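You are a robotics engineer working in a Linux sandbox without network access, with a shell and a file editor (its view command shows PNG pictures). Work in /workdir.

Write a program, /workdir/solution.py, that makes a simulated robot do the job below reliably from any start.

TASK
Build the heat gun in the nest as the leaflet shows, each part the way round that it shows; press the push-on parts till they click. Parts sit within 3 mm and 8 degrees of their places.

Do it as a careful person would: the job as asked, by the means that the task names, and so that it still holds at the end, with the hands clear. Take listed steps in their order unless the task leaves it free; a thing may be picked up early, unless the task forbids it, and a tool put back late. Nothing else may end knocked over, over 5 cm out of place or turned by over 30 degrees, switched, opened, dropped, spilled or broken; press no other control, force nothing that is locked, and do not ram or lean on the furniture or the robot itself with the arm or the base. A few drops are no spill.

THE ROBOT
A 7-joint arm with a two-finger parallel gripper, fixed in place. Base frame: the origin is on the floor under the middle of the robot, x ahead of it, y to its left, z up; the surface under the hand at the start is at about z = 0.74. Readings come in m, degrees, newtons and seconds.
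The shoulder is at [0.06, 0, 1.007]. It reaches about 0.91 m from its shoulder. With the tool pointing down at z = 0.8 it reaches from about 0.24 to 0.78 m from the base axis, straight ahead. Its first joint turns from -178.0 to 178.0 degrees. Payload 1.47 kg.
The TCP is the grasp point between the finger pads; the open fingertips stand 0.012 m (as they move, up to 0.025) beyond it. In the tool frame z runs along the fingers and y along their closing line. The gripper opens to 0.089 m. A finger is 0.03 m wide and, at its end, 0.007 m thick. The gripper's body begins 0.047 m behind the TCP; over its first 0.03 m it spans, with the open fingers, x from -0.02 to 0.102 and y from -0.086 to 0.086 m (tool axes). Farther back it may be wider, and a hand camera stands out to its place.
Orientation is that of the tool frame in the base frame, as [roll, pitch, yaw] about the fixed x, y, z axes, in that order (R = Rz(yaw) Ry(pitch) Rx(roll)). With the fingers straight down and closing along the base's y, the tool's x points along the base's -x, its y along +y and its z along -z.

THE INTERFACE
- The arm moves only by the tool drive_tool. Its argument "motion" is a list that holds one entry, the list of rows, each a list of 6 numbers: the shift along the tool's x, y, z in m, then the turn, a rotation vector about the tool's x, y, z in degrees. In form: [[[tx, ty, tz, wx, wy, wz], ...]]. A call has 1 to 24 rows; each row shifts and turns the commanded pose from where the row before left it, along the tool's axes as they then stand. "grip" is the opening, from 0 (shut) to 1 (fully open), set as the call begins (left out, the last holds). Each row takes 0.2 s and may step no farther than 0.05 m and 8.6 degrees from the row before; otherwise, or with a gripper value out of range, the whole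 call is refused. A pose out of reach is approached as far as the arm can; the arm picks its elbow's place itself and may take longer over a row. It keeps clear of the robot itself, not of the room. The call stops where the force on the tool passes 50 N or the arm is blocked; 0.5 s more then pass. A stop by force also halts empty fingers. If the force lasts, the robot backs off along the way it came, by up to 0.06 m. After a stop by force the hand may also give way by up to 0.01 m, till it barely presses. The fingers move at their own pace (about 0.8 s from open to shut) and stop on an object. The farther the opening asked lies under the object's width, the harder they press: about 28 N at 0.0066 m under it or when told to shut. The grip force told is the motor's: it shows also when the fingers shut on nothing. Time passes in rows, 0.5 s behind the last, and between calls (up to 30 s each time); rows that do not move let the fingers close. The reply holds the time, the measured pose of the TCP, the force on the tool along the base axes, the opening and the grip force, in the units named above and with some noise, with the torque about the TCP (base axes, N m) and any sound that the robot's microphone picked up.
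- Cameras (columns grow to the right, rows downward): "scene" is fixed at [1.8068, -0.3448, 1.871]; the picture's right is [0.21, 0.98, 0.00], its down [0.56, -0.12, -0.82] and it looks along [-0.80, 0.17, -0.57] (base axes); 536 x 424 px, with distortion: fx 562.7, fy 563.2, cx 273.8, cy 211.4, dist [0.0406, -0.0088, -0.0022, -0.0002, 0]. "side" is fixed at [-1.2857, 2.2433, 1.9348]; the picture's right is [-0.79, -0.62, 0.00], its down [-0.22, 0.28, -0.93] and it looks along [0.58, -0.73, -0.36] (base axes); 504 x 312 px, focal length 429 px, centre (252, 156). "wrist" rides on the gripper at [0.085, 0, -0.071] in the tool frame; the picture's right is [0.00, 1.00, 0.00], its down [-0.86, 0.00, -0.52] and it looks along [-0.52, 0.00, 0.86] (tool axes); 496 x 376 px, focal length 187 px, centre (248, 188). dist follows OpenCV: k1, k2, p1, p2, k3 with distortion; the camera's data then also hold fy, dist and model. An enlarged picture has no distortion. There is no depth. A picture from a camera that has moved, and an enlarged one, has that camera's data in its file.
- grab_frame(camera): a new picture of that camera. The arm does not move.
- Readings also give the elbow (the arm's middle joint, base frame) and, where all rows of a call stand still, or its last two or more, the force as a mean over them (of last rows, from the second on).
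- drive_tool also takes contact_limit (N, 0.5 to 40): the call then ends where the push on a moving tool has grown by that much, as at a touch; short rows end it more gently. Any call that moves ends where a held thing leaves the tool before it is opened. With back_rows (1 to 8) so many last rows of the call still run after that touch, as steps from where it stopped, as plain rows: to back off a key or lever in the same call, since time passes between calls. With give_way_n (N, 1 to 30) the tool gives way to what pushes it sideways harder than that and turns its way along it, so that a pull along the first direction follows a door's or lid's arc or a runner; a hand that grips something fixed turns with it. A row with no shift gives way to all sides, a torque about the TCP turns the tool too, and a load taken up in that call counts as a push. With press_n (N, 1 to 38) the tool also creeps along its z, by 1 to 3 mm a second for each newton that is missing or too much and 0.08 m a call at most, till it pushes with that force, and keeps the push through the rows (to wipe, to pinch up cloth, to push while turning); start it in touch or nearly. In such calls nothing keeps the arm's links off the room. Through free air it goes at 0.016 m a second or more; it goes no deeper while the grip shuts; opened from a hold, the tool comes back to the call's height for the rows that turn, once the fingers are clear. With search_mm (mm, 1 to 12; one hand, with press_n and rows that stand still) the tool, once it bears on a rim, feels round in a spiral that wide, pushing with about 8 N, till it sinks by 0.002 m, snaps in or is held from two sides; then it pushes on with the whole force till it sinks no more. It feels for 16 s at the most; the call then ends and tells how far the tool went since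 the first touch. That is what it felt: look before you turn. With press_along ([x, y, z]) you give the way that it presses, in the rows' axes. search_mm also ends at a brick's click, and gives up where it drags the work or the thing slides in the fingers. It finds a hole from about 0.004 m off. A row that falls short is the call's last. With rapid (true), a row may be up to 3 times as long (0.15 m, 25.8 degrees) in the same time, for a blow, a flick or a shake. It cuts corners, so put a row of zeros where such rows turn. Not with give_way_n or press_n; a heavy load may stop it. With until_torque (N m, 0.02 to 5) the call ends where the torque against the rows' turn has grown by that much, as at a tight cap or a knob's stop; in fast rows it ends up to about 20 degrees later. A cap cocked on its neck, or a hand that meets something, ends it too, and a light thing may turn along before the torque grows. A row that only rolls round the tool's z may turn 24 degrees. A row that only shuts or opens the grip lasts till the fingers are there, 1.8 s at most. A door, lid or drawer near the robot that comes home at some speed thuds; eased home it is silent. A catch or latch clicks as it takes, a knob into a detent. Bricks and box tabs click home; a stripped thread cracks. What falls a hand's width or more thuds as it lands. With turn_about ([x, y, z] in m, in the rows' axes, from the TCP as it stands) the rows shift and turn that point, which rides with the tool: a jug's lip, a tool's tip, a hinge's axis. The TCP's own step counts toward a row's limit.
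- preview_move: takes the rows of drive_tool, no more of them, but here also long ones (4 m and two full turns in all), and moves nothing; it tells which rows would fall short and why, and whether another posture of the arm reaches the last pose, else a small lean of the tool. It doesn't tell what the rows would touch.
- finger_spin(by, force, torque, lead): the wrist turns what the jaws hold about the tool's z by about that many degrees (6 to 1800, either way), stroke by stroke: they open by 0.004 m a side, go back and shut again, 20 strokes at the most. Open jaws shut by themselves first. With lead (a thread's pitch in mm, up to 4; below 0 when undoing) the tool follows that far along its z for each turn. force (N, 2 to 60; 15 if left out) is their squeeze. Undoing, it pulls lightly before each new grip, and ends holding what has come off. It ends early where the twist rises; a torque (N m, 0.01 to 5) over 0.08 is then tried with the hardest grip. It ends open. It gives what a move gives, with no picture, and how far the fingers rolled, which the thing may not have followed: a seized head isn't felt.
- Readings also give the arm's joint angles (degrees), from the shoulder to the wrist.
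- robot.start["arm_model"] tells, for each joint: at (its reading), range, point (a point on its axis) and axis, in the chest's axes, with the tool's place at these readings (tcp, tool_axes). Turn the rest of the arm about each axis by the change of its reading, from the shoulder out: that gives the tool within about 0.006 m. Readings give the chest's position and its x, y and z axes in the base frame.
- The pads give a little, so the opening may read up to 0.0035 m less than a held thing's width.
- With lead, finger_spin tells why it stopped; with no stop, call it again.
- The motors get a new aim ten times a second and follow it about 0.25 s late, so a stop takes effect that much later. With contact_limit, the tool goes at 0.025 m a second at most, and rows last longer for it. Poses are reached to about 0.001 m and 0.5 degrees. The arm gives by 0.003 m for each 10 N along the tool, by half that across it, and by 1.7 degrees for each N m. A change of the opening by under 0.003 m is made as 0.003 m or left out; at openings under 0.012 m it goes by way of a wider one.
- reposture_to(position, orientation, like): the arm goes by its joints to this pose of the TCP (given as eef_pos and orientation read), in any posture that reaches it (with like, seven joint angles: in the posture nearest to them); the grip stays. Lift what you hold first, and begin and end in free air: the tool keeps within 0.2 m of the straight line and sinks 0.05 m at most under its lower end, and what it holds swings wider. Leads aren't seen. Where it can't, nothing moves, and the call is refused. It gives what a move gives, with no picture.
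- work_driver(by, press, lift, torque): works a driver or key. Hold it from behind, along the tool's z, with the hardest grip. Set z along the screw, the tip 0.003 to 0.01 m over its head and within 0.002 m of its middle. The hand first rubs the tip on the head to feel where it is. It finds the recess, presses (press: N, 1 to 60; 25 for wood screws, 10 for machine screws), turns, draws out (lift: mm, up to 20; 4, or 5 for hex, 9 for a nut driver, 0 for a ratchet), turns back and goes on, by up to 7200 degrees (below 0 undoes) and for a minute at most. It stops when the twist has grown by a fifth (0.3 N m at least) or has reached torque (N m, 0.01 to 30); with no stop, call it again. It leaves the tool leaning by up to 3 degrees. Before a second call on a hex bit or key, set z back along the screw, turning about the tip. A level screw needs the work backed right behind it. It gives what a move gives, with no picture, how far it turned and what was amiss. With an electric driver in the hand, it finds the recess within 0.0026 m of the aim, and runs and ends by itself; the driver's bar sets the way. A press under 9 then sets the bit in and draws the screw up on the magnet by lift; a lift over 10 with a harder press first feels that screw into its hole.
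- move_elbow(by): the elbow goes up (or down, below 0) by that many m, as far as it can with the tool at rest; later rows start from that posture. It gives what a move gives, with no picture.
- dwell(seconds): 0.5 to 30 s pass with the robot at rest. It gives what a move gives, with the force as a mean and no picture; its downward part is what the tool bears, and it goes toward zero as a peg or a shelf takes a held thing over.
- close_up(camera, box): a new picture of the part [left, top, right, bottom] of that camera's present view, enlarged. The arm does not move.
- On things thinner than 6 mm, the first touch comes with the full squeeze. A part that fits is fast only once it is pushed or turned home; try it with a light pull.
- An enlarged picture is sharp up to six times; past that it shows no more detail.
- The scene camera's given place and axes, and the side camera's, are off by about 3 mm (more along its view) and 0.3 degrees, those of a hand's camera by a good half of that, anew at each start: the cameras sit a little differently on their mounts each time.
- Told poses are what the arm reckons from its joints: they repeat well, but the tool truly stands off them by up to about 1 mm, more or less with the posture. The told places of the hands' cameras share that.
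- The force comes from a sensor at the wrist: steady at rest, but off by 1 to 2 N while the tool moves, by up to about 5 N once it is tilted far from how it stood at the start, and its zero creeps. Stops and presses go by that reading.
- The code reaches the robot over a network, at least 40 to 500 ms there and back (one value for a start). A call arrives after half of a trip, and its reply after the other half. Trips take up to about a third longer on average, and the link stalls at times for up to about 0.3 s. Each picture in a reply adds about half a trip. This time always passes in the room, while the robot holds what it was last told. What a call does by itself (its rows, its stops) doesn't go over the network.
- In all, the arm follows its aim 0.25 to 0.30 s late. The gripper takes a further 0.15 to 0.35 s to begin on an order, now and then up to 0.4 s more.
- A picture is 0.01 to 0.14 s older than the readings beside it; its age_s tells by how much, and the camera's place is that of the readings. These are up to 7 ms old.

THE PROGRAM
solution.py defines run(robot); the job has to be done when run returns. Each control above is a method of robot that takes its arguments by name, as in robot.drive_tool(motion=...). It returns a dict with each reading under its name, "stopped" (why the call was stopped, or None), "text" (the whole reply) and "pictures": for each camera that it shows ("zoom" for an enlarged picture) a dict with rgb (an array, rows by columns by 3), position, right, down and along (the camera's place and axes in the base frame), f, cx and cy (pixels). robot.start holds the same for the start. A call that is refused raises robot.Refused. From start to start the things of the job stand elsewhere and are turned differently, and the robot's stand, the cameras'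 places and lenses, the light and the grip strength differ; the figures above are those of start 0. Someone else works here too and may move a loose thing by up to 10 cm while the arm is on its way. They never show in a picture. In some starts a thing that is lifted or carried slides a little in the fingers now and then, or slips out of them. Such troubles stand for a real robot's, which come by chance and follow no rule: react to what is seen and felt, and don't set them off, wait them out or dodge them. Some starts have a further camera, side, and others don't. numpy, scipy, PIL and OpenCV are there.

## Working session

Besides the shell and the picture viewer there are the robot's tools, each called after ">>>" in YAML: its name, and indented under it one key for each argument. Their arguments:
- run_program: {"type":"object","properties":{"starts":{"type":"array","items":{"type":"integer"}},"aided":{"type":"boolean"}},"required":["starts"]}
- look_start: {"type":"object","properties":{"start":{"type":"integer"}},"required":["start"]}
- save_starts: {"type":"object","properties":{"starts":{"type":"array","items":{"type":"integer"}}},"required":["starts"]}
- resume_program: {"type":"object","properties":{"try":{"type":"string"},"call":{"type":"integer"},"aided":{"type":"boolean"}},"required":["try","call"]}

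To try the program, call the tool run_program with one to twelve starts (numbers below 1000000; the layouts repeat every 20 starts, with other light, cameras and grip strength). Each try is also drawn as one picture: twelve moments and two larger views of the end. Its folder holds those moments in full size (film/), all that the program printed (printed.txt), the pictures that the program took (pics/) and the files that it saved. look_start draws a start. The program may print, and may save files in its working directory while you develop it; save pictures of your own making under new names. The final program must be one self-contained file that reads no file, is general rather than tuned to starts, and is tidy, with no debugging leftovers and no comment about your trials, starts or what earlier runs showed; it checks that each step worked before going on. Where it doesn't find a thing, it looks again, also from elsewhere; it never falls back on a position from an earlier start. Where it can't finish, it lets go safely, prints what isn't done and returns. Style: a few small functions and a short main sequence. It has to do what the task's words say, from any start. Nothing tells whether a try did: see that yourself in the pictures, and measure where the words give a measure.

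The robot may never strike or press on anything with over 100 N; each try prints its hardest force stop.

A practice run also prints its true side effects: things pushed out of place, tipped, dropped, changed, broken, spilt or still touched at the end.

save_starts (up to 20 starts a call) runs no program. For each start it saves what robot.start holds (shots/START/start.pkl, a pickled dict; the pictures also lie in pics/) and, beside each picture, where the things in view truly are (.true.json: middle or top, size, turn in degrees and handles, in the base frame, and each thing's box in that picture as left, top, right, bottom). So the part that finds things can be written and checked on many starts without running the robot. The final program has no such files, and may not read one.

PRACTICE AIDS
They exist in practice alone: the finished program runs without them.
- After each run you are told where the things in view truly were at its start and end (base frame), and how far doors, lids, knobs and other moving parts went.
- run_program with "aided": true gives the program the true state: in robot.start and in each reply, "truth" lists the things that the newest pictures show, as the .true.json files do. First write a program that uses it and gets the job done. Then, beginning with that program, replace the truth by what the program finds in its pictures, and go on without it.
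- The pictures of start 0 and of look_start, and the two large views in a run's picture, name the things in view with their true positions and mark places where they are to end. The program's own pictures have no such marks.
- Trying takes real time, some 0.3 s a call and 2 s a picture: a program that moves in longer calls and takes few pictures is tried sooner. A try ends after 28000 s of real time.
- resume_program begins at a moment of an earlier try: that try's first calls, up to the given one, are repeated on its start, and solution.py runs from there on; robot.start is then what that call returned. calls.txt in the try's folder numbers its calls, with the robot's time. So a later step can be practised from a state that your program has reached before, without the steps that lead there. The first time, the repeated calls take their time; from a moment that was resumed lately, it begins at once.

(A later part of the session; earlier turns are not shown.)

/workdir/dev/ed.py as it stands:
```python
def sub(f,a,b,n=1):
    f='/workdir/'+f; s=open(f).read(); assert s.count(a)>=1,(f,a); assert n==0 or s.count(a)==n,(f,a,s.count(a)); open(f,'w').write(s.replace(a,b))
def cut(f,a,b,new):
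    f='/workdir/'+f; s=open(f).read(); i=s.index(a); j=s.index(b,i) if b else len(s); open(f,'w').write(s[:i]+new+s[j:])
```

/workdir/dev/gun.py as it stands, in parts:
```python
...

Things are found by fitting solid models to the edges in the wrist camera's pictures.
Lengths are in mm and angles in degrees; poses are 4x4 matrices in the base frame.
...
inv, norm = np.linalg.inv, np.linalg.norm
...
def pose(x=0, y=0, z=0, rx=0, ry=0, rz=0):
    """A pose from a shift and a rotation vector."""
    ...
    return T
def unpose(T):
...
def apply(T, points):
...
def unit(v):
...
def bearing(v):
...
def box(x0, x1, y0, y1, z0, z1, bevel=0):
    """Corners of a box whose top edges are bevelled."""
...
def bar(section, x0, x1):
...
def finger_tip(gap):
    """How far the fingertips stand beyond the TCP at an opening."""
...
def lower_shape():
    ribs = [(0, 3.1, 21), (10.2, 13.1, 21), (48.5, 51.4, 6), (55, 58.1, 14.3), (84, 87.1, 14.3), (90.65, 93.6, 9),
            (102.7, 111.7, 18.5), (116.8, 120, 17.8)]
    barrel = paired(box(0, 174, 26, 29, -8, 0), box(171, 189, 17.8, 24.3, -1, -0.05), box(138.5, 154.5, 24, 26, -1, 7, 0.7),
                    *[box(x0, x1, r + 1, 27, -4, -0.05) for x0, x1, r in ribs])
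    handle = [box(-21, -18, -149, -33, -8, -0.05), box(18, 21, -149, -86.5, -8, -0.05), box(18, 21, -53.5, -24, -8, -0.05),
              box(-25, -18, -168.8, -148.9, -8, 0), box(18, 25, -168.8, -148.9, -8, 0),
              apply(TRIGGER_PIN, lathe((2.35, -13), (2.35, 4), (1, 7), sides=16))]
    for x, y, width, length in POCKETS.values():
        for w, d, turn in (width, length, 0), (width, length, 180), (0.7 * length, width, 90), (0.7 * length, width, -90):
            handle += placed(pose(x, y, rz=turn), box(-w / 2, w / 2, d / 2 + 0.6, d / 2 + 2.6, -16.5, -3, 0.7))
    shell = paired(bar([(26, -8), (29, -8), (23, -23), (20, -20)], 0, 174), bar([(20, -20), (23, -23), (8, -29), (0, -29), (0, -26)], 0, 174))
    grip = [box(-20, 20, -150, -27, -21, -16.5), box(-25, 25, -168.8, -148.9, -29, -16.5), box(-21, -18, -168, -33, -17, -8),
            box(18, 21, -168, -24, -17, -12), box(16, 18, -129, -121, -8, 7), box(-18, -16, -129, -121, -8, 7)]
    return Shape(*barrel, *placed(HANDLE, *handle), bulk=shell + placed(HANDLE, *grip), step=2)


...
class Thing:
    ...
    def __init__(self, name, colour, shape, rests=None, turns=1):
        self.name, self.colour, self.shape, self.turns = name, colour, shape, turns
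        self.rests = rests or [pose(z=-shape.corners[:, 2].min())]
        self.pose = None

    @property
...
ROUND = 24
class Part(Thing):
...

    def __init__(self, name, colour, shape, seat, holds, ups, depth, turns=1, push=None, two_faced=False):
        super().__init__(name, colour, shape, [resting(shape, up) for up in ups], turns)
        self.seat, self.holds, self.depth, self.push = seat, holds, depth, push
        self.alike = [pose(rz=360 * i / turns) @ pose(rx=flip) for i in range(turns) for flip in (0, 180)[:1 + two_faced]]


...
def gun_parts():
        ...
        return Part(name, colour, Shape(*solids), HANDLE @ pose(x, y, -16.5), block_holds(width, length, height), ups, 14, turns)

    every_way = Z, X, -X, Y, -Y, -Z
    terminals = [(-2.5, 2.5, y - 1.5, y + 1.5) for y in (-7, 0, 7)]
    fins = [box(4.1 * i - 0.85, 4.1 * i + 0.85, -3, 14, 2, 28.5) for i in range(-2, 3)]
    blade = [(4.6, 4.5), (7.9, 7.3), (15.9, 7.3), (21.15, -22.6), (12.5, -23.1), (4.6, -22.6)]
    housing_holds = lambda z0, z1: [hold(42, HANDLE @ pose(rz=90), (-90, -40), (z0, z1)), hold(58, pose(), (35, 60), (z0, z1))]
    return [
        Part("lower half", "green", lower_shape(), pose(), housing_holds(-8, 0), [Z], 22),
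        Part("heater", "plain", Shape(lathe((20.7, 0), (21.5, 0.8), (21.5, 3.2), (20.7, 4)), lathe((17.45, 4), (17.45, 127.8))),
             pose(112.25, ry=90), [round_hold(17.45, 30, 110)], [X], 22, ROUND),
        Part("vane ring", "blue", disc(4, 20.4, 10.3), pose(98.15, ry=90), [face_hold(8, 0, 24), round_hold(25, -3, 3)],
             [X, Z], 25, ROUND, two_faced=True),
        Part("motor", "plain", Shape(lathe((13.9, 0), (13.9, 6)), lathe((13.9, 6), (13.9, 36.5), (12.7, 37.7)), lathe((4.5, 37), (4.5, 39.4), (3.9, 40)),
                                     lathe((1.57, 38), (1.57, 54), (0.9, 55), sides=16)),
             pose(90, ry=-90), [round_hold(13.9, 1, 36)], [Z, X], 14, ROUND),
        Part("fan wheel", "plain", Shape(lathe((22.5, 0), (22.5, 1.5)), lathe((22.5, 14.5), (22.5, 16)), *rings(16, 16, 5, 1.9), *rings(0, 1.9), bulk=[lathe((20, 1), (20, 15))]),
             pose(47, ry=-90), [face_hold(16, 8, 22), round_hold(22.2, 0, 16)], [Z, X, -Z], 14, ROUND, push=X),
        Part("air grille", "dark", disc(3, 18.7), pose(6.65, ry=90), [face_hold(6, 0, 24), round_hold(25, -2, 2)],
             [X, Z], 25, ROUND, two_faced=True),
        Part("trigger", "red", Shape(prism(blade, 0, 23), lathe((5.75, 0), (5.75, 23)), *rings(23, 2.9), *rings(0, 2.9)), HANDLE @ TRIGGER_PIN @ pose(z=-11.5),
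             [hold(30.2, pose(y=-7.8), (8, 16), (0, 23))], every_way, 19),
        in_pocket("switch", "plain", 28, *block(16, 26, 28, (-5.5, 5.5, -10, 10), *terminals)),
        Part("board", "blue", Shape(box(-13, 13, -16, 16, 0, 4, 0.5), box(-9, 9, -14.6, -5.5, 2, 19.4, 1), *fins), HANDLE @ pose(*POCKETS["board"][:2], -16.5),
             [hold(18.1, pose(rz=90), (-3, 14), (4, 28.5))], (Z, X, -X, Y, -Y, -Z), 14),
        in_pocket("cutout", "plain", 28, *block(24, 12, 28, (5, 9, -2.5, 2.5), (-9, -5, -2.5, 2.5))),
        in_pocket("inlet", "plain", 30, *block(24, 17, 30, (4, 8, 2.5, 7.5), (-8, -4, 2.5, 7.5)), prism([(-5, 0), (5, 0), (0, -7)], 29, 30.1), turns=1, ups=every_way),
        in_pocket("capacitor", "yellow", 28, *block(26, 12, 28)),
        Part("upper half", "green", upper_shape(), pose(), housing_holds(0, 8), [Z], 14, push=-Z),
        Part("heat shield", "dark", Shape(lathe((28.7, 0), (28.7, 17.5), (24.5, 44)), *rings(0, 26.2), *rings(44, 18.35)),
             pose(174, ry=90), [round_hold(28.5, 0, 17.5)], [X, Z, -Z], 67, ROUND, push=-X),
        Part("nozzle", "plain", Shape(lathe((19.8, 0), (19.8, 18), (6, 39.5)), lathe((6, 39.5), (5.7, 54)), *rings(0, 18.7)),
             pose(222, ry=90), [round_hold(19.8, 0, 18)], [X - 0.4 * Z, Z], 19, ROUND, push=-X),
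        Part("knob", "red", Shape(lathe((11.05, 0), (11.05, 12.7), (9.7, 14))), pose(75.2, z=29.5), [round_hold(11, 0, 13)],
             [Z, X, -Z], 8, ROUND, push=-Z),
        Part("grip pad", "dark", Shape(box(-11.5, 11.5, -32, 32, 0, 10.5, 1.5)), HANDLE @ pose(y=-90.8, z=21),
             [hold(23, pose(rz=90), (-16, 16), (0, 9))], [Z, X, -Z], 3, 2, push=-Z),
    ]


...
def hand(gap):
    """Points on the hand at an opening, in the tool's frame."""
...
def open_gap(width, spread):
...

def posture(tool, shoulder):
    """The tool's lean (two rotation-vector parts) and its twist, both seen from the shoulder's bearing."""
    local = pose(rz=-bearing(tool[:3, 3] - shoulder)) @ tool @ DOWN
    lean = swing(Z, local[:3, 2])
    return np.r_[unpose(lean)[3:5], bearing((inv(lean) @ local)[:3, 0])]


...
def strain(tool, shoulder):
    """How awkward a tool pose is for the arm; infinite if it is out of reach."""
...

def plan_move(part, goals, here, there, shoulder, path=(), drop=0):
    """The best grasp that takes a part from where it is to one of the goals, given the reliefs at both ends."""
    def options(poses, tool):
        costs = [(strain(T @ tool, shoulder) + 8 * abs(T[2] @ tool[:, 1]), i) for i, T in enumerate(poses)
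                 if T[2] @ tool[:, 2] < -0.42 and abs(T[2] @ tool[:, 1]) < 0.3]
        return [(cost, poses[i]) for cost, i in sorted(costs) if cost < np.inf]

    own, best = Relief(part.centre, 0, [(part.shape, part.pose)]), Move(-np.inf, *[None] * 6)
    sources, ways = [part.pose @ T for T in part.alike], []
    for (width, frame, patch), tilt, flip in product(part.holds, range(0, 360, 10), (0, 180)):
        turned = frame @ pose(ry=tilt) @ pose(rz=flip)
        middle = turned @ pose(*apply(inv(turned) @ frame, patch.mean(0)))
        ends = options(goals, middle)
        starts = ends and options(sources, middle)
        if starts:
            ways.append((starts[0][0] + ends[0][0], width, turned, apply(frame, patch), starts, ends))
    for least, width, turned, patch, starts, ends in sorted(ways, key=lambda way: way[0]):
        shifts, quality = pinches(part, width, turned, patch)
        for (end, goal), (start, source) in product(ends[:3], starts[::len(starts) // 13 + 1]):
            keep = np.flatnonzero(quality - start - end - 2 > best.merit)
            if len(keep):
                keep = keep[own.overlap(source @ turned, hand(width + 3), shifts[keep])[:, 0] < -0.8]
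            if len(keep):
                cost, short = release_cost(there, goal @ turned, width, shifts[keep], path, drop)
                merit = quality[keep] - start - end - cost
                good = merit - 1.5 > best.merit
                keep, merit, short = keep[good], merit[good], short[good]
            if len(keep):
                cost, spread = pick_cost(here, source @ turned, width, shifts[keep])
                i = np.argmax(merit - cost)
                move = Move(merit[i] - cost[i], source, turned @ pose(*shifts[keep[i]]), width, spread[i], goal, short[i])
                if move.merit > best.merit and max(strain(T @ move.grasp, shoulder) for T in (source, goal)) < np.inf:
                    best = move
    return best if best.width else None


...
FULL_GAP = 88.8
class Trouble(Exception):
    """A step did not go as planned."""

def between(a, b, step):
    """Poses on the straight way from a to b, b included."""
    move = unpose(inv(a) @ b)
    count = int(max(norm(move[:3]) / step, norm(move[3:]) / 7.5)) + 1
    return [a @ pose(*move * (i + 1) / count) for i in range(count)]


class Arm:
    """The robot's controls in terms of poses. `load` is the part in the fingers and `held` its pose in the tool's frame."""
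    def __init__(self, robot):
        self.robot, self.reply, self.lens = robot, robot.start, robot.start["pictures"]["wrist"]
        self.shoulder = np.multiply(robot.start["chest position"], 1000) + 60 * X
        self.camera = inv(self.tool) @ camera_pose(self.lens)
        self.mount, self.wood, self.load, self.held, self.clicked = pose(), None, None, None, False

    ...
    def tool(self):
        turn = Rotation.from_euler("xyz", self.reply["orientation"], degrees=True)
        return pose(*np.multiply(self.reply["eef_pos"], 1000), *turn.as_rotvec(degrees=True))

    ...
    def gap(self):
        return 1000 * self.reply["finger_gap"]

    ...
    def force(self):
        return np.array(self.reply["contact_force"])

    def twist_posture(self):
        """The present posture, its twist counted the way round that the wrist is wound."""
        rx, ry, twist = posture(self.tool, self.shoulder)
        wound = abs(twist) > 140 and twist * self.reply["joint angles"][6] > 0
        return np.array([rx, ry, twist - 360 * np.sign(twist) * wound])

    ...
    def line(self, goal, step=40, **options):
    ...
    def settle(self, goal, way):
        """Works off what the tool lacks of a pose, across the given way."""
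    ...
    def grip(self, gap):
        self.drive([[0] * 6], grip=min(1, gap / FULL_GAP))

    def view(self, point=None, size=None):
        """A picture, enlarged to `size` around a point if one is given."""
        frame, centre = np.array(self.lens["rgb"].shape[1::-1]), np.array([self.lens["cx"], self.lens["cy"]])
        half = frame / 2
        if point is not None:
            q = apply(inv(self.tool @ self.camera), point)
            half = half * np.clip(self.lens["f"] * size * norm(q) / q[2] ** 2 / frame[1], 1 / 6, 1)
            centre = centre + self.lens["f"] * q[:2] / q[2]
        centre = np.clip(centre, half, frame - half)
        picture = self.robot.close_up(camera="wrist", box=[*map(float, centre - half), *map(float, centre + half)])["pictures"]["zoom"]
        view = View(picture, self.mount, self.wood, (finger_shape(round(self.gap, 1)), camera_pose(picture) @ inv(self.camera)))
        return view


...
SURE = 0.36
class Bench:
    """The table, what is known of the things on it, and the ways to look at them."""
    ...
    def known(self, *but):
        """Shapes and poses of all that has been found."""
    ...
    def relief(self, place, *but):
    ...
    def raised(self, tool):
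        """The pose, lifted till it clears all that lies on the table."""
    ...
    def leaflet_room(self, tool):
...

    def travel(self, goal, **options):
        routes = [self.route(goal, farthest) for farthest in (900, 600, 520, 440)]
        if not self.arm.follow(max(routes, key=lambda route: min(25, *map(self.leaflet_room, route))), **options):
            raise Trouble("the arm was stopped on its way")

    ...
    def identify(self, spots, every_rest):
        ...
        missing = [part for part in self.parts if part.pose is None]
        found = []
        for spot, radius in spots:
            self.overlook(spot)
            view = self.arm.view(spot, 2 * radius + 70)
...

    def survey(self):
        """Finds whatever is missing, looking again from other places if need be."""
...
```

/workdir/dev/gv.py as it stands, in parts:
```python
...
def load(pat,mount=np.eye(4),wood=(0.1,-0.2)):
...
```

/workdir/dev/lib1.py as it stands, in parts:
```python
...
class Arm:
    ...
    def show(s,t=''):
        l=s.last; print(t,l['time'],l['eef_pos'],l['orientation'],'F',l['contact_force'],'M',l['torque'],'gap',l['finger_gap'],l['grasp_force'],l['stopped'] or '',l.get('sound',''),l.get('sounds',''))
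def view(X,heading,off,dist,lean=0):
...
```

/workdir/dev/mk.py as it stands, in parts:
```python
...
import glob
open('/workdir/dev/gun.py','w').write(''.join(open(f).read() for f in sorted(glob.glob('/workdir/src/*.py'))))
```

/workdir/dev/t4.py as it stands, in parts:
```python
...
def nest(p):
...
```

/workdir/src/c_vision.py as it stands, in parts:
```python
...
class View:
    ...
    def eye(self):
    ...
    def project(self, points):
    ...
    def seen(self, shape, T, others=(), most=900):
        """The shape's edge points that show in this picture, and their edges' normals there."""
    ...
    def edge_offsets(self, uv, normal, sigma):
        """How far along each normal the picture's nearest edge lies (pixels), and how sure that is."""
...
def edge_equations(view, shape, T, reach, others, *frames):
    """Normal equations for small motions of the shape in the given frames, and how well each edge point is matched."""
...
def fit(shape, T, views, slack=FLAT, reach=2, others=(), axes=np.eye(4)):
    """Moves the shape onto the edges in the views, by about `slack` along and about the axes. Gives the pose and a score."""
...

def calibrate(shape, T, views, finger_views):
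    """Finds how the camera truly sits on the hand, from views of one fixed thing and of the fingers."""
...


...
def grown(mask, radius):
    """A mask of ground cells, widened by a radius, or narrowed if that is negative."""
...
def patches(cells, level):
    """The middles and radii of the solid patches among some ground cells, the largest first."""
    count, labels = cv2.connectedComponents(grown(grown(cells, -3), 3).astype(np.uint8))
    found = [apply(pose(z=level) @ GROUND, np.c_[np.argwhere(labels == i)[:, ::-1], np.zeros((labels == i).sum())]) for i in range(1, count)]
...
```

View /workdir/v/a.png

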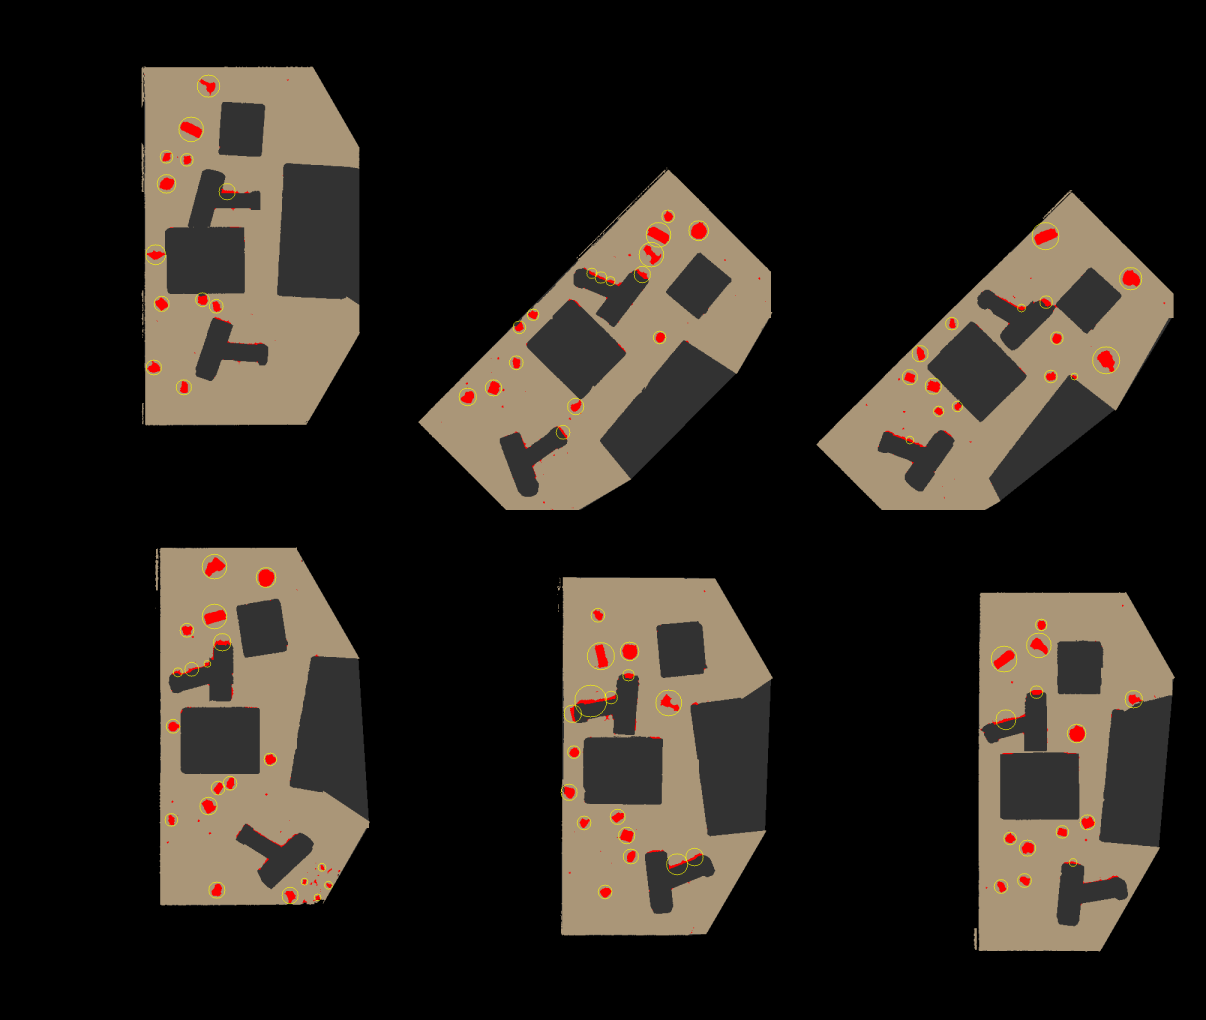

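```bash
cd /workdir && cat > src/g_building.py <<'E'


# ---------------------------------------------------------------- building

def sight(bench, thing, tool, point, size, slack, gap=None):
    """Measures a thing from beside a tool pose and from that pose, where the tool stays. Gives the last view."""
    arm, views = bench.arm, []
    aside = bench.raised(pose(*-75 * unit(tool[:3, 0] * [1, 1, 0])) @ tool)
    if strain(aside, arm.shoulder) < np.inf and bench.leaflet_room(aside) > 15:
        bench.travel(aside, gap)
        views.append(arm.view(point, size))
    bench.travel(tool, gap)
    views.append(arm.view(point, size))
    T, _ = fit(thing.shape, thing.pose, views, slack, 2, bench.known(), thing.pose if thing.seated else np.eye(4))
    if match(views[-1], thing.shape, T, bench.known()) < 0.8 * SURE:
        raise Lost(thing)
    thing.pose = T
    return views[-1]


def take(bench, part, move):
    """Looks at the part once more, and takes it up as planned."""
    arm, part.pose = bench.arm, move.source
    gap, tip = open_gap(move.width, move.spread), finger_tip(move.width)
    rise = apply(part.pose, part.shape.corners)[:, 2].max() - apply(part.pose @ move.grasp, hand(gap))[:, 2].min()
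    sight(bench, part, pose(z=rise + 12) @ part.pose @ move.grasp, part.centre, 2 * part.shape.radius + 15, (3, 3, 1, 0.5, 0.5, 5), gap)
    tool = part.pose @ move.grasp
    arm.line(pose(z=rise + 2) @ tool, 5)
    arm.settle(pose(z=rise + 2) @ tool, Z)
    arm.line(tool, 3, contact_limit=6)
    if norm(arm.tool[:3, 3] - tool[:3, 3]) > 2.5:
        raise Trouble("the fingers met something")
    x, _, z, _, ry, _ = unpose(inv(arm.tool) @ tool)
    arm.grip(0)
    if not -4 < arm.gap - move.width < 1.5:
        raise Trouble("the grip missed")
    arm.load, arm.held = part, pose(x, 0, z, 0, ry, 0) @ inv(move.grasp)
    part.seated = False


def measure_hold(bench):
    """Measures how the load sits in the fingers."""
    arm, part = bench.arm, bench.arm.load
    others = bench.known()
    view = arm.view(part.centre, 2 * part.shape.radius + 10)
    tool = view.fingers[1]
    T, score = fit(part.shape, tool @ arm.held, [view], (0.3, 0.3, 0.3, 0.5, 2, 0.5), 1.5, others, tool)
    arm.held = inv(tool) @ T


def let_go(bench, width):
    arm, part = bench.arm, bench.arm.load
    part.pose = arm.tool @ arm.held
    arm.grip(open_gap(width, 2))
    arm.load = None


def lay_down(bench, part, move):
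    """Stands the part on the table."""
    arm = bench.arm
    bench.travel(pose(z=15) @ move.goal @ inv(arm.held))
    measure_hold(bench)
    arm.line(pose(z=-2) @ move.goal @ inv(arm.held), 1, contact_limit=3)
    let_go(bench, move.width)
    part.pose = move.goal


def insert(bench, part, move):
    """Brings the part to its seat, and lets go of it there."""
    arm, base = bench.arm, bench.things[part.base]
    way = bench.nest.pose[:3, :3] @ (-Z if part.push is None else part.push)
    seat = inv(base.pose) @ move.goal

    def tool(back):
        return pose(*-back * way) @ base.pose @ seat @ inv(arm.held)

    sight(bench, base, tool(part.depth + 8), apply(move.goal, part.shape.centre), max(130, 2 * part.shape.radius), (0.5, 0.5, 0.5, 0.2, 0.2, 0.2))
    measure_hold(bench)
    arm.line(tool(part.depth + 2), 2)
    arm.settle(tool(part.depth + 2), way)
    arm.line(tool(move.short - 0.7), 1.5, contact_limit=5)
    lack = way @ (tool(0) - arm.tool)[:3, 3]
    if lack > move.short + 2.5:
        raise Trouble("it does not go in")
    let_go(bench, move.width)
    part.pose, part.seated = base.pose @ seat, True


def plan_seating(bench, part):
    base = bench.things[part.base]
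    goal = base.pose @ inv(base.seat) @ part.seat
    way = bench.nest.pose[:3, :3] @ (-Z if part.push is None else part.push)
    path = [-back * way for back in (part.depth / 2, part.depth + 8)] if abs(way[2]) < 0.5 else []
    return plan_move(part, [goal @ T for T in part.alike], bench.relief(part.centre, part), bench.relief(goal[:3, 3], part),
                     bench.arm.shoulder, path, 6 * (part.push is None))


def check_seat(bench, part):
    seat = part.pose
    sight(bench, part, pose(z=45) @ bench.arm.tool, part.centre, 2 * part.shape.radius + 15, (2, 2, 2, 3, 3, 3))
    print(part.name, "off", unpose(inv(seat) @ part.pose))


def fit_part(bench, part):
    move = plan_seating(bench, part)
    take(bench, part, move)
    insert(bench, part, move)
    check_seat(bench, part)
E
cd dev && python - <<'E'
from ed import *
sub('src/b_models.py','''    grip = [box(-20''','''    shell += [bar([(24, -1), (17, -17), (0, -24), (-17, -17), (-24, -1)], 174, 189) - 17 * Z * 0]
    grip = [box(-20''') if 0 else None
sub('src/b_models.py','''bar([(20, -20), (23, -23), (8, -29), (0, -29), (0, -26)], 0, 174))''','''bar([(20, -20), (23, -23), (8, -29), (0, -29), (0, -26)], 0, 174),
                   bar([(18, -1), (24, -1), (17, -17), (13, -13)], 171, 189), bar([(13, -13), (17, -17), (0, -24), (0, -18)], 171, 189))''')
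sub('src/b_models.py','        self.pose = None\n','        self.pose, self.seat, self.seated = None, pose(), False\n')
sub('src/b_models.py','turns=1, push=None, two_faced=False):','turns=1, push=None, base="lower half", two_faced=False):')
sub('src/b_models.py','self.seat, self.holds, self.depth, self.push = seat, holds, depth, push','self.seat, self.holds, self.depth, self.push, self.base = seat, holds, depth, push, base')
sub('src/b_models.py','housing_holds(-8, 0), [Z], 22)','housing_holds(-8, 0), [Z], 22, base="nest")')
sub('src/b_models.py','14, ROUND, push=X)','9, ROUND, X, "motor")')
sub('src/b_models.py','ROUND, push=-X)','ROUND, -X, "heater")',2)
sub('src/b_models.py','8, ROUND, push=-Z)','8, ROUND, -Z, "upper half")')
sub('src/b_models.py','3, 2, push=-Z)','3, 2, -Z, "upper half")')
sub('src/c_vision.py','grown(grown(cells, -3), 3)','grown(grown(cells, -5), 5)')
sub('src/c_vision.py','def calibrate(','''def match(view, shape, T, others):
    """How much of the shape's edges the view bears out."""
    weights = edge_equations(view, shape, T, 0.2, others, T)[2]
    return weights.sum() / (len(weights) + 5)


def calibrate(''')
sub('src/e_arm.py','def between(','''class Lost(Trouble):
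    """A thing is not where it was thought to be."""

    def __init__(self, thing):
        super().__init__(f"the {thing.name} is not where it was")
        self.thing = thing


def between(''')
sub('src/f_finding.py','''    def travel(self, goal, **options):
''','''    def travel(self, goal, gap=None):
        options = {"grip": min(1, gap / FULL_GAP)} if gap else {}
''')
sub('src/f_finding.py','grip=1)','FULL_GAP)',2)
sub('src/f_finding.py','        for spot, radius in spots:\n','        for spot, radius in sorted(spots, key=lambda entry: bearing(entry[0])):\n')
sub('src/d_planning.py','''    for least, width, turned, patch, starts, ends in sorted(ways, key=lambda way: way[0]):
''','''    for rank, (_, width, turned, patch, starts, ends) in enumerate(sorted(ways, key=lambda way: way[0])):
        if best.width and rank > 30:
            break
''')
sub('src/d_planning.py','max(strain(T @ move.grasp, shoulder) for T in (source, goal))','max(strain(pose(z=z) @ T @ move.grasp, shoulder) for T in (source, goal) for z in (0, 110))')
E
cat > dbg.py <<'E'
"""dev wrapper: tracing, checkpoints"""
import sys,os,pickle,time,importlib,functools,traceback
sys.path.insert(0,'/workdir/dev')
import mk, gun
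from gun import *
np.set_printoptions(precision=2,suppress=True,linewidth=200)
S=dict(n=0,pic=0,arm=None,bench=None,depth=0)
def P(*a): print(' '*S['depth']+' '.join(str(x) for x in a),flush=True)
def f1(v,n=1): return '['+' '.join(f'{x:.{n}f}' for x in v)+']'
class Rob:
    def __init__(s,r): s.r=r; s.start=r.start; s.Refused=r.Refused
    def __getattr__(s,name):
        f=getattr(s.r,name)
        def g(**k):
            try: r=f(**k)
            except s.r.Refused as e: P('REFUSED',name,e); raise
            S['n']+=1
            if name!='close_up':
                rows=np.array(k['motion'][0]) if 'motion' in k else np.zeros((0,6))
                opt={a:(round(b,3) if isinstance(b,float) else b) for a,b in k.items() if a!='motion'}
                if 'eef_pos' not in r: P(name,r['text']); return r
                extra=[l for l in r['text'].split('\n') if l.split(':')[0] not in ('time','eef_pos','orientation','contact_force','torque','finger_gap','grasp_force','joint angles','elbow','chest position','chest axes','mean force','') and not l.startswith('truth')]
                P(f"#{S['n']} t{r['time']:.0f} {len(rows)}r {f1(rows[:,:3].sum(0)*1000)} {opt or ''} -> {f1(np.array(r['eef_pos'])*1000)} F{f1(r['contact_force'])} M{f1(r['torque'],2)} g{r['finger_gap']*1000:.1f}/{r['grasp_force']:.0f}",' | '.join(extra)[:400])
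            return r
        return g
def wrap_fn(obj,name,show):
    f=getattr(obj,name)
    @functools.wraps(f)
    def g(*a,**k):
        t=time.process_time(); r=f(*a,**k); show(r,time.process_time()-t,*a,**k); return r
    setattr(obj,name,g)
def trace(obj,name,label):
    f=getattr(obj,name)
    def g(*a,**k):
        P('>',name,label(*a,**k)); S['depth']+=1
        try: return f(*a,**k)
        except gun.Trouble as e: P('!!',name,e); raise
        finally: S['depth']-=1
    setattr(obj,name,g)
def nameof(shape):
    return next((n for n,t in S['bench'].things.items() if t.shape is shape),'?')
def draw(v,items,others=()):
    im=np.ascontiguousarray(v.rgb[...,::-1])
    for s,T in items:
        p,n=v.seen(s,T,others)
        if len(p)<3: continue
        o,w=v.edge_offsets(v.project(p),n,max(.8,.15*v.f/norm(v.eye-p.mean(0))))
        for u,ww in zip(v.project(p),w): cv2.circle(im,tuple((u*16).astype(int)),12,(255,255,0) if ww>.4 else (255,0,255),-1,cv2.LINE_AA,4)
    return im
def on_view(v,t,arm,*a):
    S['pic']+=1; v.n=S['n']; os.makedirs('w',exist_ok=True); b=S['bench']
    pickle.dump(dict(rgb=v.rgb,f=v.f,centre=v.centre,camera=v.camera,tool=v.fingers[1],gap=arm.gap,wood=v.wood,mount=arm.mount,held=arm.held,load=arm.load and arm.load.name,poses={n:t.pose for n,t in b.things.items()}),open(f'w/{v.n}.pkl','wb'))
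def on_fit(r,t,shape,T,views,slack=None,reach=2,others=(),axes=np.eye(4)):
    if sys._getframe(2).f_code.co_name in ('search','<listcomp>'): return
    c=apply(T,shape.centre); F=pose(*c,*unpose(axes)[3:]); d=unpose(inv(F)@r[0]@inv(T)@F)
    P('fit',nameof(shape),[v.n for v in views][:4],f1(d,2),f'score {r[1]:.2f}',f1([gun.match(v,shape,r[0],others) for v in views[:4]],2))
    os.makedirs('fit',exist_ok=True)
    if len(views)<=3:
        for v in views: cv2.imwrite(f'fit/{v.n}.png',draw(v,[(shape,r[0])],others))
def on_plan(m,t,part,goals,here,there,sh,*a):
    if m is None: P('plan',part.name,'NONE',f'{t:.1f}s'); return
    U=inv(S['bench'].nest.pose)@m.goal@m.grasp
    P('plan',part.name,f'{t:.1f}s merit {m.merit:.1f} w{m.width} spread {m.spread} short {m.short:.1f} tip',f1(apply(U,[0,0,finger_tip(m.width)])),'z',f1(U[:3,2],2),'x',f1(U[:3,0],2),'pick',f1(posture(m.source@m.grasp,sh),0),'place',f1(posture(m.goal@m.grasp,sh),0))
def on_search(r,t,thing,view,*a):
    if r[1]>.3: P('search',thing.name,view.n,f'{r[1]:.2f}',f1(apply(r[0],thing.shape.centre)))
wrap_fn(gun.Arm,'view',on_view); wrap_fn(gun,'fit',on_fit); wrap_fn(gun,'plan_move',on_plan); wrap_fn(gun,'search',on_search)
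wrap_fn(gun,'calibrate',lambda r,t,sh,T,vs,fv:P('calibrated nest',f1(unpose(r[0]),2),'mount',f1(unpose(r[1]),2),f1([gun.match(v,sh,r[0],()) for v in vs],2),f1([gun.match(v,*v.fingers,()) for v in fv],2)))
def on_line(r,t,arm,goal,step=40,**k):
    if step<40: P('   lack',f1(apply(goal,25*Z)-apply(arm.tool,25*Z),2),f1(unpose(inv(arm.tool)@goal)[3:],2))
wrap_fn(gun.Arm,'line',on_line)
for n,f in list(vars(gun).items()):
    if callable(f) and hasattr(f,'__code__') and f.__code__.co_varnames[:1]==('bench',) and f.__code__.co_argcount:
        trace(gun,n,lambda b,*a,**k: getattr(a[0],'name','') if a else '')
ARM=('mount','wood','held','shoulder','camera','lens')
def checkpoint(name):
    b=S['bench']; a=b.arm
    st=dict(n=S['n'],arm={k:getattr(a,k) for k in ARM},load=a.load and a.load.name,table=b.table,top=b.top,things={n:(t.pose,t.seated) for n,t in b.things.items()})
    pickle.dump(st,open(f'cp_{name.replace(" ","_")}.pkl','wb')); P(f'== checkpoint {name} call {S["n"]}')
def begin(robot,cp=None):
    r=Rob(robot)
    if cp:
        st=pickle.load(open('/workdir/runs/'+cp,'rb')); r.start=dict(robot.start); r.start['pictures']={'wrist':st['arm']['lens']}
        if 'eef_pos' not in r.start or 'chest position' not in r.start: r.start.update(robot.dwell(seconds=0.5)); r.start['pictures']={'wrist':st['arm']['lens']}; st['n']+=1
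    a=gun.Arm(r); b=gun.Bench(a); S['bench']=b
    if cp:
        for k,v in st['arm'].items(): setattr(a,k,v)
        S['n']=st['n']; b.table,b.top=st['table'],st['top']; a.load=st['load'] and b.things[st['load']]
        for n,(T,s) in st['things'].items(): b.things[n].pose,b.things[n].seated=T,s
    return b
E
cat > ../solution.py <<'E'
import sys; sys.path.insert(0,'/workdir/dev')
from dbg import *
def run(robot):
    b=begin(robot)
    b.survey()
    for n,t in b.things.items(): P(n,f1(t.centre),f1(unpose(t.pose)[3:]))
    checkpoint('survey')
    for p in b.parts[:1]:
        gun.fit_part(b,p); checkpoint(p.name)
E
python -c "import dbg"
```

```text
(no output)
```

>>> run_program:
  starts: [15]

```text
start 15: the program crashed; ended at 215 s after 95 calls; force stops 0; side effects: none; picture: runs/012_start15/film.png
truly, at the start (base frame, m): lower housing half middle [0.37, -0.13, 0.758], turned -93.0 degrees; air grille middle [0.555, -0.334, 0.774], turned 12.0 degrees; vane ring middle [0.563, -0.377, 0.774], turned 9.0 degrees; heater cartridge middle [0.616, -0.305, 0.772], turned 5.0 degrees; fan motor middle [0.343, -0.266, 0.767], turned -7.0 degrees; ceramic cutout middle [0.599, 0.228, 0.754], turned 179.0 degrees; trigger switch middle [0.33, 0.31, 0.754], turned -125.0 degrees; speed board middle [0.475, 0.606, 0.754], turned 124.0 degrees; block capacitor middle [0.27, 0.413, 0.754], turned -151.0 degrees; mains inlet middle [0.377, 0.391, 0.755], turned 164.0 degrees; trigger middle [0.421, 0.518, 0.751], turned -115.0 degrees; fan wheel middle [0.611, 0.082, 0.748], turned 76.0 degrees; upper housing half middle [0.595, 0.421, 0.759], turned 86.0 degrees; heat shield middle [0.542, -0.268, 0.778], turned -79.0 degrees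; spot nozzle middle [0.651, -0.136, 0.755], turned 109.0 degrees; grip pad middle [0.435, -0.367, 0.745], turned -111.0 degrees
truly, at the end (base frame, m): lower housing half middle [0.37, -0.132, 0.758], turned -91.0 degrees; air grille middle [0.555, -0.334, 0.774], turned 12.0 degrees; vane ring middle [0.563, -0.377, 0.774], turned 9.0 degrees; heater cartridge middle [0.616, -0.305, 0.772], turned 5.0 degrees; fan motor middle [0.343, -0.266, 0.767], turned -7.0 degrees; ceramic cutout middle [0.599, 0.228, 0.754], turned 179.0 degrees; trigger switch middle [0.33, 0.31, 0.754], turned -125.0 degrees; speed board middle [0.475, 0.606, 0.754], turned 124.0 degrees; block capacitor middle [0.27, 0.413, 0.754], turned -151.0 degrees; mains inlet middle [0.377, 0.391, 0.755], turned 164.0 degrees; trigger middle [0.421, 0.518, 0.751], turned -115.0 degrees; fan wheel middle [0.611, 0.082, 0.748], turned 76.0 degrees; upper housing half middle [0.595, 0.421, 0.759], turned 86.0 degrees; heat shield middle [0.542, -0.268, 0.778], turned -79.0 degrees; spot nozzle middle [0.651, -0.136, 0.755], turned 109.0 degrees; grip pad middle [0.435, -0.367, 0.745], turned -111.0 degrees
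03 -0.01] g54.0/0 joints allow a turn about the tool's z of: [170.0, -220.0]
     lack [-0.35 0.18 -0.10] [0.05 -0.04 -0.13]
  #92 t210 1r [-0.4 -0.0 0.0]  -> [385.1 -118.7 800.0] F[0.1 -0.1 0.3] M[0.02 0.01 -0.02] g54.0/0 joints allow a turn about the tool's z of: [170.0, -220.0]
     lack [0.75 0.38 0.00] [0.05 -0.04 -0.13]
  #93 t212 7r [0.8 -0.6 19.3] {'contact_limit': 6} -> [385.5 -117.9 781.0] F[0.1 0.3 0.5] M[-0.04 0.01 0.00] g54.0/0 joints allow a turn about the tool's z of: [220.0, -220.0]
     lack [0.42 -0.63 -0.31] [-0.35 0.26 -0.03]
  #94 t214 1r [0.0 0.0 0.0] {'grip': 0.0} -> [385.5 -118.0 781.1] F[-0.1 0.1 0.3] M[0.00 -0.04 -0.02] g42.0/28 joints allow a turn about the tool's z of: [220.0, -220.0]
 > insert lower half
  > sight nest
   #95 t215 18r [-72.6 -246.1 -106.6]  -> [387.4 -114.5 889.4] F[-0.4 0.0 0.7] M[0.01 -0.06 -0.01] g17.1/2 joints allow a turn about the tool's z of: [170.0, -230.0] | stopped in row 5: the held thing left the tool; the commanded pose is now the measured one
   !! sight the arm was stopped on its way
  !! insert the arm was stopped on its way
 !! fit_part the arm was stopped on its way
Traceback (most recent call last):
  File "solution.py", line 9, in run
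    gun.fit_part(b,p); checkpoint(p.name)
    ~~~~~~~~~~~~^^^^^
  File "/workdir/dev/dbg.py", line 36, in g
    try: return f(*a,**k)
                ~^^^^^^^^
  File "/workdir/dev/gun.py", line 1114, in fit_part
    insert(bench, part, move)
    ~~~~~~^^^^^^^^^^^^^^^^^^^
  File "/workdir/dev/dbg.py", line 36, in g
    try: return f(*a,**k)
                ~^^^^^^^^
  File "/workdir/dev/gun.py", line 1084, in insert
    sight(bench, base, tool(part.depth + 8), apply(move.goal, part.shape.centre), max(130, 2 * part.shape.radius), (0.5, 0.5, 0.5, 0.2, 0.2, 0.2))
    ~~~~~^^^^^^^^^^^^^^^^^^^^^^^^^^^^^^^^^^^^^^^^^^^^^^^^^^^^^^^^^^^^^^^^^^^^^^^^^^^^^^^^^^^^^^^^^^^^^^^^^^^^^^^^^^^^^^^^^^^^^^^^^^^^^^^^^^^^^^^^^
  File "/workdir/dev/dbg.py", line 36, in g
    try: return f(*a,**k)
                ~^^^^^^^^
  File "/workdir/dev/gun.py", line 1017, in sight
    bench.travel(aside, gap)
    ~~~~~~~~~~~~^^^^^^^^^^^^
  File "/workdir/dev/gun.py", line 913, in travel
    raise Trouble("the arm was stopped on its way")
gun.Trouble: the arm was stopped on its way
```

```bash
cd /workdir && sed -i "s/'mean force','')/'mean force',\"joints allow a turn about the tool's z of\",'')/" dev/dbg.py; sed "s/joints allow a turn about the tool's z of: \[[^]]*\]//" runs/012_start15/printed.txt | cut -c1-220 | head -130
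```

```text
#1 t6 24r [267.9 165.8 -14.6] {'grip': 1} -> [250.8 444.5 1054.6] F[0.6 -0.4 0.3] M[0.04 0.09 0.04] g88.8/0 
#2 t9 13r [135.7 -152.7 2.6] {'grip': 1} -> [60.8 534.2 1069.9] F[0.2 -0.2 0.4] M[-0.02 0.04 0.01] g88.8/0 
#7 t14 13r [-8.0 278.6 -3.1] {'grip': 1} -> [327.3 461.8 1069.4] F[0.1 -0.5 0.2] M[0.04 0.04 0.03] g88.8/0 
#12 t18 13r [-8.1 278.6 -3.4] {'grip': 1} -> [521.7 266.1 1070.6] F[0.2 -0.1 0.2] M[0.00 0.05 0.01] g88.8/0 
#17 t22 13r [-7.9 278.6 -0.4] {'grip': 1} -> [592.8 0.3 1067.5] F[0.0 0.1 0.4] M[-0.01 0.03 -0.01] g88.8/0 
#22 t26 13r [-5.9 279.3 -4.7] {'grip': 1} -> [522.0 -266.5 1069.2] F[0.4 -0.1 -0.1] M[0.02 0.04 -0.02] g88.8/0 
#27 t31 13r [-7.1 279.3 -3.4] {'grip': 1} -> [327.2 -462.3 1069.4] F[0.1 0.2 0.1] M[-0.02 0.01 -0.02] g88.8/0 
#32 t35 13r [-8.5 279.4 -2.8] {'grip': 1} -> [60.2 -532.8 1067.8] F[0.0 0.1 -0.2] M[-0.02 0.00 0.00] g88.8/0 
search leaflet 18 0.81 [854.2 80.2 902.6]
fit leaflet [15, 16, 20, 21] [1.09 -0.85 0.00 0.00 0.00 -0.34] score 0.68 [0.41 0.46 0.75 0.79]
fit leaflet [9, 14, 19, 20] [-4.51 -0.26 -0.00 -0.00 0.00 -0.07] score 0.14 [0.12 0.18 0.09 0.00]
fit leaflet [14, 19, 20, 24] [0.04 1.02 0.00 0.00 -0.00 -0.28] score 0.13 [0.01 0.05 0.08 0.33]
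fit leaflet [14, 19, 24, 25] [-0.12 -0.85 0.00 -0.00 0.00 -0.88] score 0.10 [0.16 0.07 0.05 0.10]
fit nest [19, 20, 21, 24] [-0.62 -0.19 -0.00 0.00 0.00 0.29] score 0.19 [0.01 0.05 0.31 0.12]
search nest 13 0.60 [450.5 118.5 750.1]
fit nest [9, 10, 14, 15] [-0.16 1.10 0.00 -0.00 0.00 -0.10] score 0.56 [0.44 0.00 0.57 0.66]
search nest 13 0.60 [450.6 118.3 750.1]
fit nest [9, 10, 14, 15] [-0.21 1.27 0.00 -0.00 0.00 -0.14] score 0.56 [0.44 0.00 0.57 0.66]
search nest 18 0.70 [449.1 120.5 750.1]
fit nest [9, 10, 14, 15] [1.22 -0.85 0.00 -0.00 0.00 -0.17] score 0.56 [0.45 0.00 0.56 0.66]
search lower half 23 0.56 [390.7 -120.2 752.9]
fit lower half [14, 19, 20, 24] [0.50 -0.02 0.00 0.00 -0.00 -0.33] score 0.57 [0.16 0.57 0.71 0.57]
search lower half 13 0.39 [573.4 403.8 752.9]
fit lower half [10, 11, 15, 16] [-0.82 0.87 0.00 0.00 0.00 0.09] score 0.30 [0.30 0.25 0.31 0.32]
search upper half 13 0.68 [556.2 413.9 756.6]
fit upper half [10, 11, 15, 16] [0.98 -0.29 0.00 0.00 0.00 -0.15] score 0.73 [0.76 0.78 0.67 0.72]
search full rack 23 0.66 [581.2 -304.1 762.3]
fit ? [21, 25, 26, 30] [-1.32 -0.06 0.00 -0.00 0.00 -0.22] score 0.65 [0.44 0.66 0.71 0.39]
fit ? [20, 24, 25, 26] [-1.71 2.11 0.00 0.00 0.00 1.11] score 0.13 [0.00 0.07 0.09 0.21]
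search full rack 23 0.65 [584.6 -303.5 762.3]
fit ? [21, 25, 26, 30] [-4.63 -0.65 0.00 -0.00 0.00 -0.24] score 0.65 [0.47 0.67 0.71 0.39]
#37 t71 24r [287.0 -457.5 92.1] {'grip': 1} -> [503.4 -186.7 952.5] F[-0.3 -0.1 0.0] M[0.02 -0.04 0.01] g88.8/0 
#38 t74 12r [243.4 37.8 51.9] {'grip': 1} -> [513.5 62.5 898.9] F[0.1 0.0 0.1] M[0.01 0.02 0.02] g88.8/0 
#43 t79 16r [5.2 -101.4 0.6] {'grip': 1} -> [403.8 48.3 897.8] F[-0.2 -0.3 0.4] M[0.06 -0.01 0.00] g88.8/0 
#48 t85 21r [4.1 -96.7 -0.1] {'grip': 1} -> [371.9 152.5 897.7] F[0.0 -0.2 0.1] M[0.05 0.00 0.00] g88.8/0 
#53 t90 16r [5.9 -100.6 -0.3] {'grip': 1} -> [469.6 202.6 897.7] F[-0.1 -0.1 0.5] M[0.02 -0.01 0.00] g88.8/0 
calibrated nest [514.82 198.56 792.43 -0.18 0.02 -89.99] mount [0.30 -0.40 2.48 -0.04 -0.12 0.03] [0.72 0.71 0.73 0.74 0.72 0.73 0.75 0.74 0.67 0.74 0.73 0.74] [0.63 0.63 0.63 0.66]
#58 t98 24r [352.8 118.1 23.0] {'grip': 1} -> [379.0 -192.1 875.0] F[-0.1 0.3 0.5] M[-0.04 -0.01 -0.01] g88.8/0 
#59 t100 9r [7.6 115.8 7.5] {'grip': 1} -> [285.9 -262.7 869.0] F[-0.2 0.0 0.4] M[0.01 -0.01 0.00] g88.8/0 
search knob 60 0.71 [342.3 -326.8 748.3]
#61 t106 7r [94.4 -33.8 1.3] {'grip': 1} -> [374.5 -309.8 867.1] F[-0.3 -0.2 0.4] M[0.04 -0.05 0.01] g88.8/0 
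search fan wheel 62 0.33 [420.0 -362.4 747.5]
search switch 62 0.34 [416.7 -356.2 758.0]
search cutout 62 0.44 [425.7 -362.5 757.8]
search inlet 62 0.44 [433.9 -365.3 759.2]
search grip pad 62 0.73 [435.1 -367.5 745.9]
#63 t116 8r [-141.2 -7.1 -0.5] {'grip': 1} -> [278.0 -206.5 867.9] F[0.0 -0.1 0.4] M[0.02 0.02 0.00] g88.8/0 
search motor 64 0.69 [342.8 -265.9 762.6]
search fan wheel 64 0.35 [343.2 -265.9 747.5]
#65 t126 14r [200.1 -210.0 0.5] {'grip': 1} -> [549.9 -123.5 866.8] F[0.2 -0.2 0.3] M[0.04 0.03 -0.01] g88.8/0 
search cutout 66 0.33 [629.3 -151.5 757.8]
search nozzle 66 0.53 [644.8 -138.4 757.0]
#67 t132 5r [29.3 -15.5 -0.6] {'grip': 1} -> [582.6 -116.6 867.5] F[0.1 -0.2 0.3] M[0.03 0.02 0.00] g88.8/0 
search nozzle 68 0.56 [644.8 -138.5 757.0]
#69 t140 10r [-68.5 -178.7 0.3] {'grip': 1} -> [527.2 65.6 867.3] F[0.1 -0.2 0.4] M[0.03 0.02 0.00] g88.8/0 
search motor 70 0.50 [610.8 80.8 762.6]
search fan wheel 70 0.83 [610.9 81.3 747.5]
#71 t148 9r [22.7 -125.8 -0.1] {'grip': 1} -> [518.8 193.1 867.3] F[0.0 -0.1 0.3] M[0.02 0.01 0.00] g88.8/0 
search switch 72 0.30 [598.7 227.6 758.0]
search cutout 72 0.59 [598.8 227.0 757.8]
search inlet 72 0.30 [598.8 225.6 759.2]
#73 t157 13r [-180.7 -179.8 -0.1] {'grip': 1} -> [272.8 240.9 868.2] F[-0.1 0.0 0.3] M[0.01 0.00 0.00] g88.8/0 
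search switch 74 0.80 [330.6 309.2 758.0]
search cutout 74 0.39 [330.3 308.9 757.8]
search inlet 74 0.46 [331.6 309.0 759.2]
#75 t164 7r [92.7 -14.8 0.6] {'grip': 1} -> [321.9 321.0 867.5] F[0.1 -0.2 0.6] M[0.03 0.03 0.00] g88.8/0 
search inlet 76 0.62 [377.0 389.9 759.2]
#77 t172 8r [127.5 -35.4 0.0] {'grip': 1} -> [371.4 443.7 868.2] F[0.1 -0.2 0.2] M[0.04 0.02 0.00] g88.8/0 
search trigger 78 0.71 [421.7 515.8 751.0]
#79 t179 8r [109.1 -5.3 1.1] {'grip': 1} -> [429.7 536.4 866.0] F[0.1 -0.2 0.2] M[0.03 0.02 -0.01] g88.8/0 
search motor 80 0.33 [475.9 603.3 762.6]
search fan wheel 80 0.30 [472.8 608.2 747.5]
search switch 80 0.35 [469.6 605.8 758.0]
search board 80 0.71 [476.2 606.0 751.6]
search cutout 80 0.40 [484.1 609.6 757.8]
search inlet 80 0.45 [480.6 608.1 759.2]
#81 t188 13r [-278.8 -65.4 -1.0] {'grip': 1} -> [229.0 332.1 868.1] F[0.0 -0.1 0.2] M[0.02 0.00 -0.01] g88.8/0 
search cutout 82 0.39 [274.5 402.1 757.8]
search inlet 82 0.36 [270.6 409.6 759.2]
search capacitor 82 0.77 [270.0 412.2 757.8]
leaflet [855.3 79.3 902.6] [0.0 0.0 -3.1]
nest [450.7 120.1 749.8] [-0.2 0.0 -90.0]
rack [581.9 -308.1 750.6] [-0.0 -0.0 -79.3]
lower half [391.2 -120.3 752.9] [-0.0 0.0 -92.8]
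heater [615.8 -304.5 771.8] [61.3 74.0 -61.3]
vane ring [562.7 -377.6 774.0] [61.3 74.0 -61.3]
motor [342.8 -265.9 762.6] [0.0 -0.0 0.0]
fan wheel [610.9 81.3 747.5] [0.0 -0.0 0.3]
air grille [554.5 -334.5 774.0] [61.3 74.0 -61.3]
trigger [421.7 515.8 751.0] [0.2 0.2 -115.0]
switch [330.6 309.2 758.0] [0.0 0.0 54.5]
board [476.2 606.0 751.6] [-0.0 0.0 124.0]
cutout [598.8 227.0 757.8] [-0.0 -0.0 178.9]
inlet [377.0 389.9 759.2] [0.0 -0.0 163.7]
capacitor [270.0 412.2 757.8] [0.0 0.0 29.1]
upper half [557.2 413.6 756.6] [0.0 -0.0 86.3]
heat shield [541.5 -267.2 777.9] [61.3 74.0 -61.3]
nozzle [644.8 -138.5 757.0] [-138.5 -23.2 -94.6]
knob [342.3 -326.8 748.3] [0.0 0.0 -0.0]
grip pad [435.1 -367.5 745.9] [-0.0 -0.0 53.8]
== checkpoint survey call 82
> fit_part lower half
 > plan_seating lower half
  plan lower half 0.2s merit 14.3 w42 spread 6.0 short 0.0 tip [81.2 -55.1 -12.0] z [0.00 0.00 -1.00] x [0.26 0.97 0.00] pick [-0 0 2] place [-0 0 -31]
 > take lower half
  > sight lower half
   #83 t200 24r [-113.5 431.8 8.7] {'grip': np.float64(0.608)} -> [333.7 -65.4 859.7] F[0.3 -0.4 0.3] M[0.06 0.05 -0.01] g54.0/0 
   #84 t202 4r [-13.1 34.2 0.3] {'grip': np.float64(0.608)} -> [313.1 -95.9 859.7] F[0.2 -0.1 0.5] M[0.03 0.04 -0.01] g54.0/0 
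   #86 t204 8r [75.4 -0.1 49.7] {'grip': np.float64(0.608)} -> [384.6 -120.0 809.8] F[-0.3 0.4 1.0] M[-0.05 -0.03 0.00] g54.0/0 
   fit lower half [85, 87] [0.75 0.60 0.07 0.09 0.43 0.07] score 0.66 [0.68 0.64]
  #88 t206 3r [0.7 -1.9 9.8]  -> [385.9 -117.3 799.9] F[0.2 0.2 0.4] M[-0.01 0.01 -0.01] g54.0/0 
     lack [-0.05 -1.02 0.09] [0.05 -0.04 -0.13]
  #89 t207 1r [0.3 1.0 -0.0]  -> [386.2 -118.5 800.0] F[-0.1 -0.2 0.4] M[0.04 -0.02 -0.01] g54.0/0 
     lack [-0.35 0.18 -0.10] [0.05 -0.04 -0.13]
  #90 t208 1r [-0.4 -0.0 0.0]  -> [386.1 -118.5 799.9] F[-0.1 0.1 0.2] M[0.00 -0.02 -0.02] g54.0/0 
     lack [-0.25 0.18 0.10] [0.06 -0.04 0.47]
  #91 t209 1r [-0.3 -0.1 0.0]  -> [386.2 -118.5 800.0] F[-0.2 0.0 0.2] M[0.01 -0.03 -0.01] g54.0/0 
     lack [-0.35 0.18 -0.10] [0.05 -0.04 -0.13]
  #92 t210 1r [-0.4 -0.0 0.0]  -> [385.1 -118.7 800.0] F[0.1 -0.1 0.3] M[0.02 0.01 -0.02] g54.0/0 
     lack [0.75 0.38 0.00] [0.05 -0.04 -0.13]
  #93 t212 7r [0.8 -0.6 19.3] {'contact_limit': 6} -> [385.5 -117.9 781.0] F[0.1 0.3 0.5] M[-0.04 0.01 0.00] g54.0/0 
     lack [0.42 -0.63 -0.31] [-0.35 0.26 -0.03]
  #94 t214 1r [0.0 0.0 0.0] {'grip': 0.0} -> [385.5 -118.0 781.1] F[-0.1 0.1 0.3] M[0.00 -0.04 -0.02] g42.0/28 
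 > insert lower half
  > sight nest
   #95 t215 18r [-72.6 -246.1 -106.6]  -> [387.4 -114.5 889.4] F[-0.4 0.0 0.7] M[0.01 -0.06 -0.01] g17.1/2  | stopped in row 5: the held thing left the tool; the commanded pose is now the measured one
   !! sight the arm was stopped on its way
  !! insert the arm was stopped on its way
 !! fit_part the arm was stopped on its way
Traceback (most recent call last):
```

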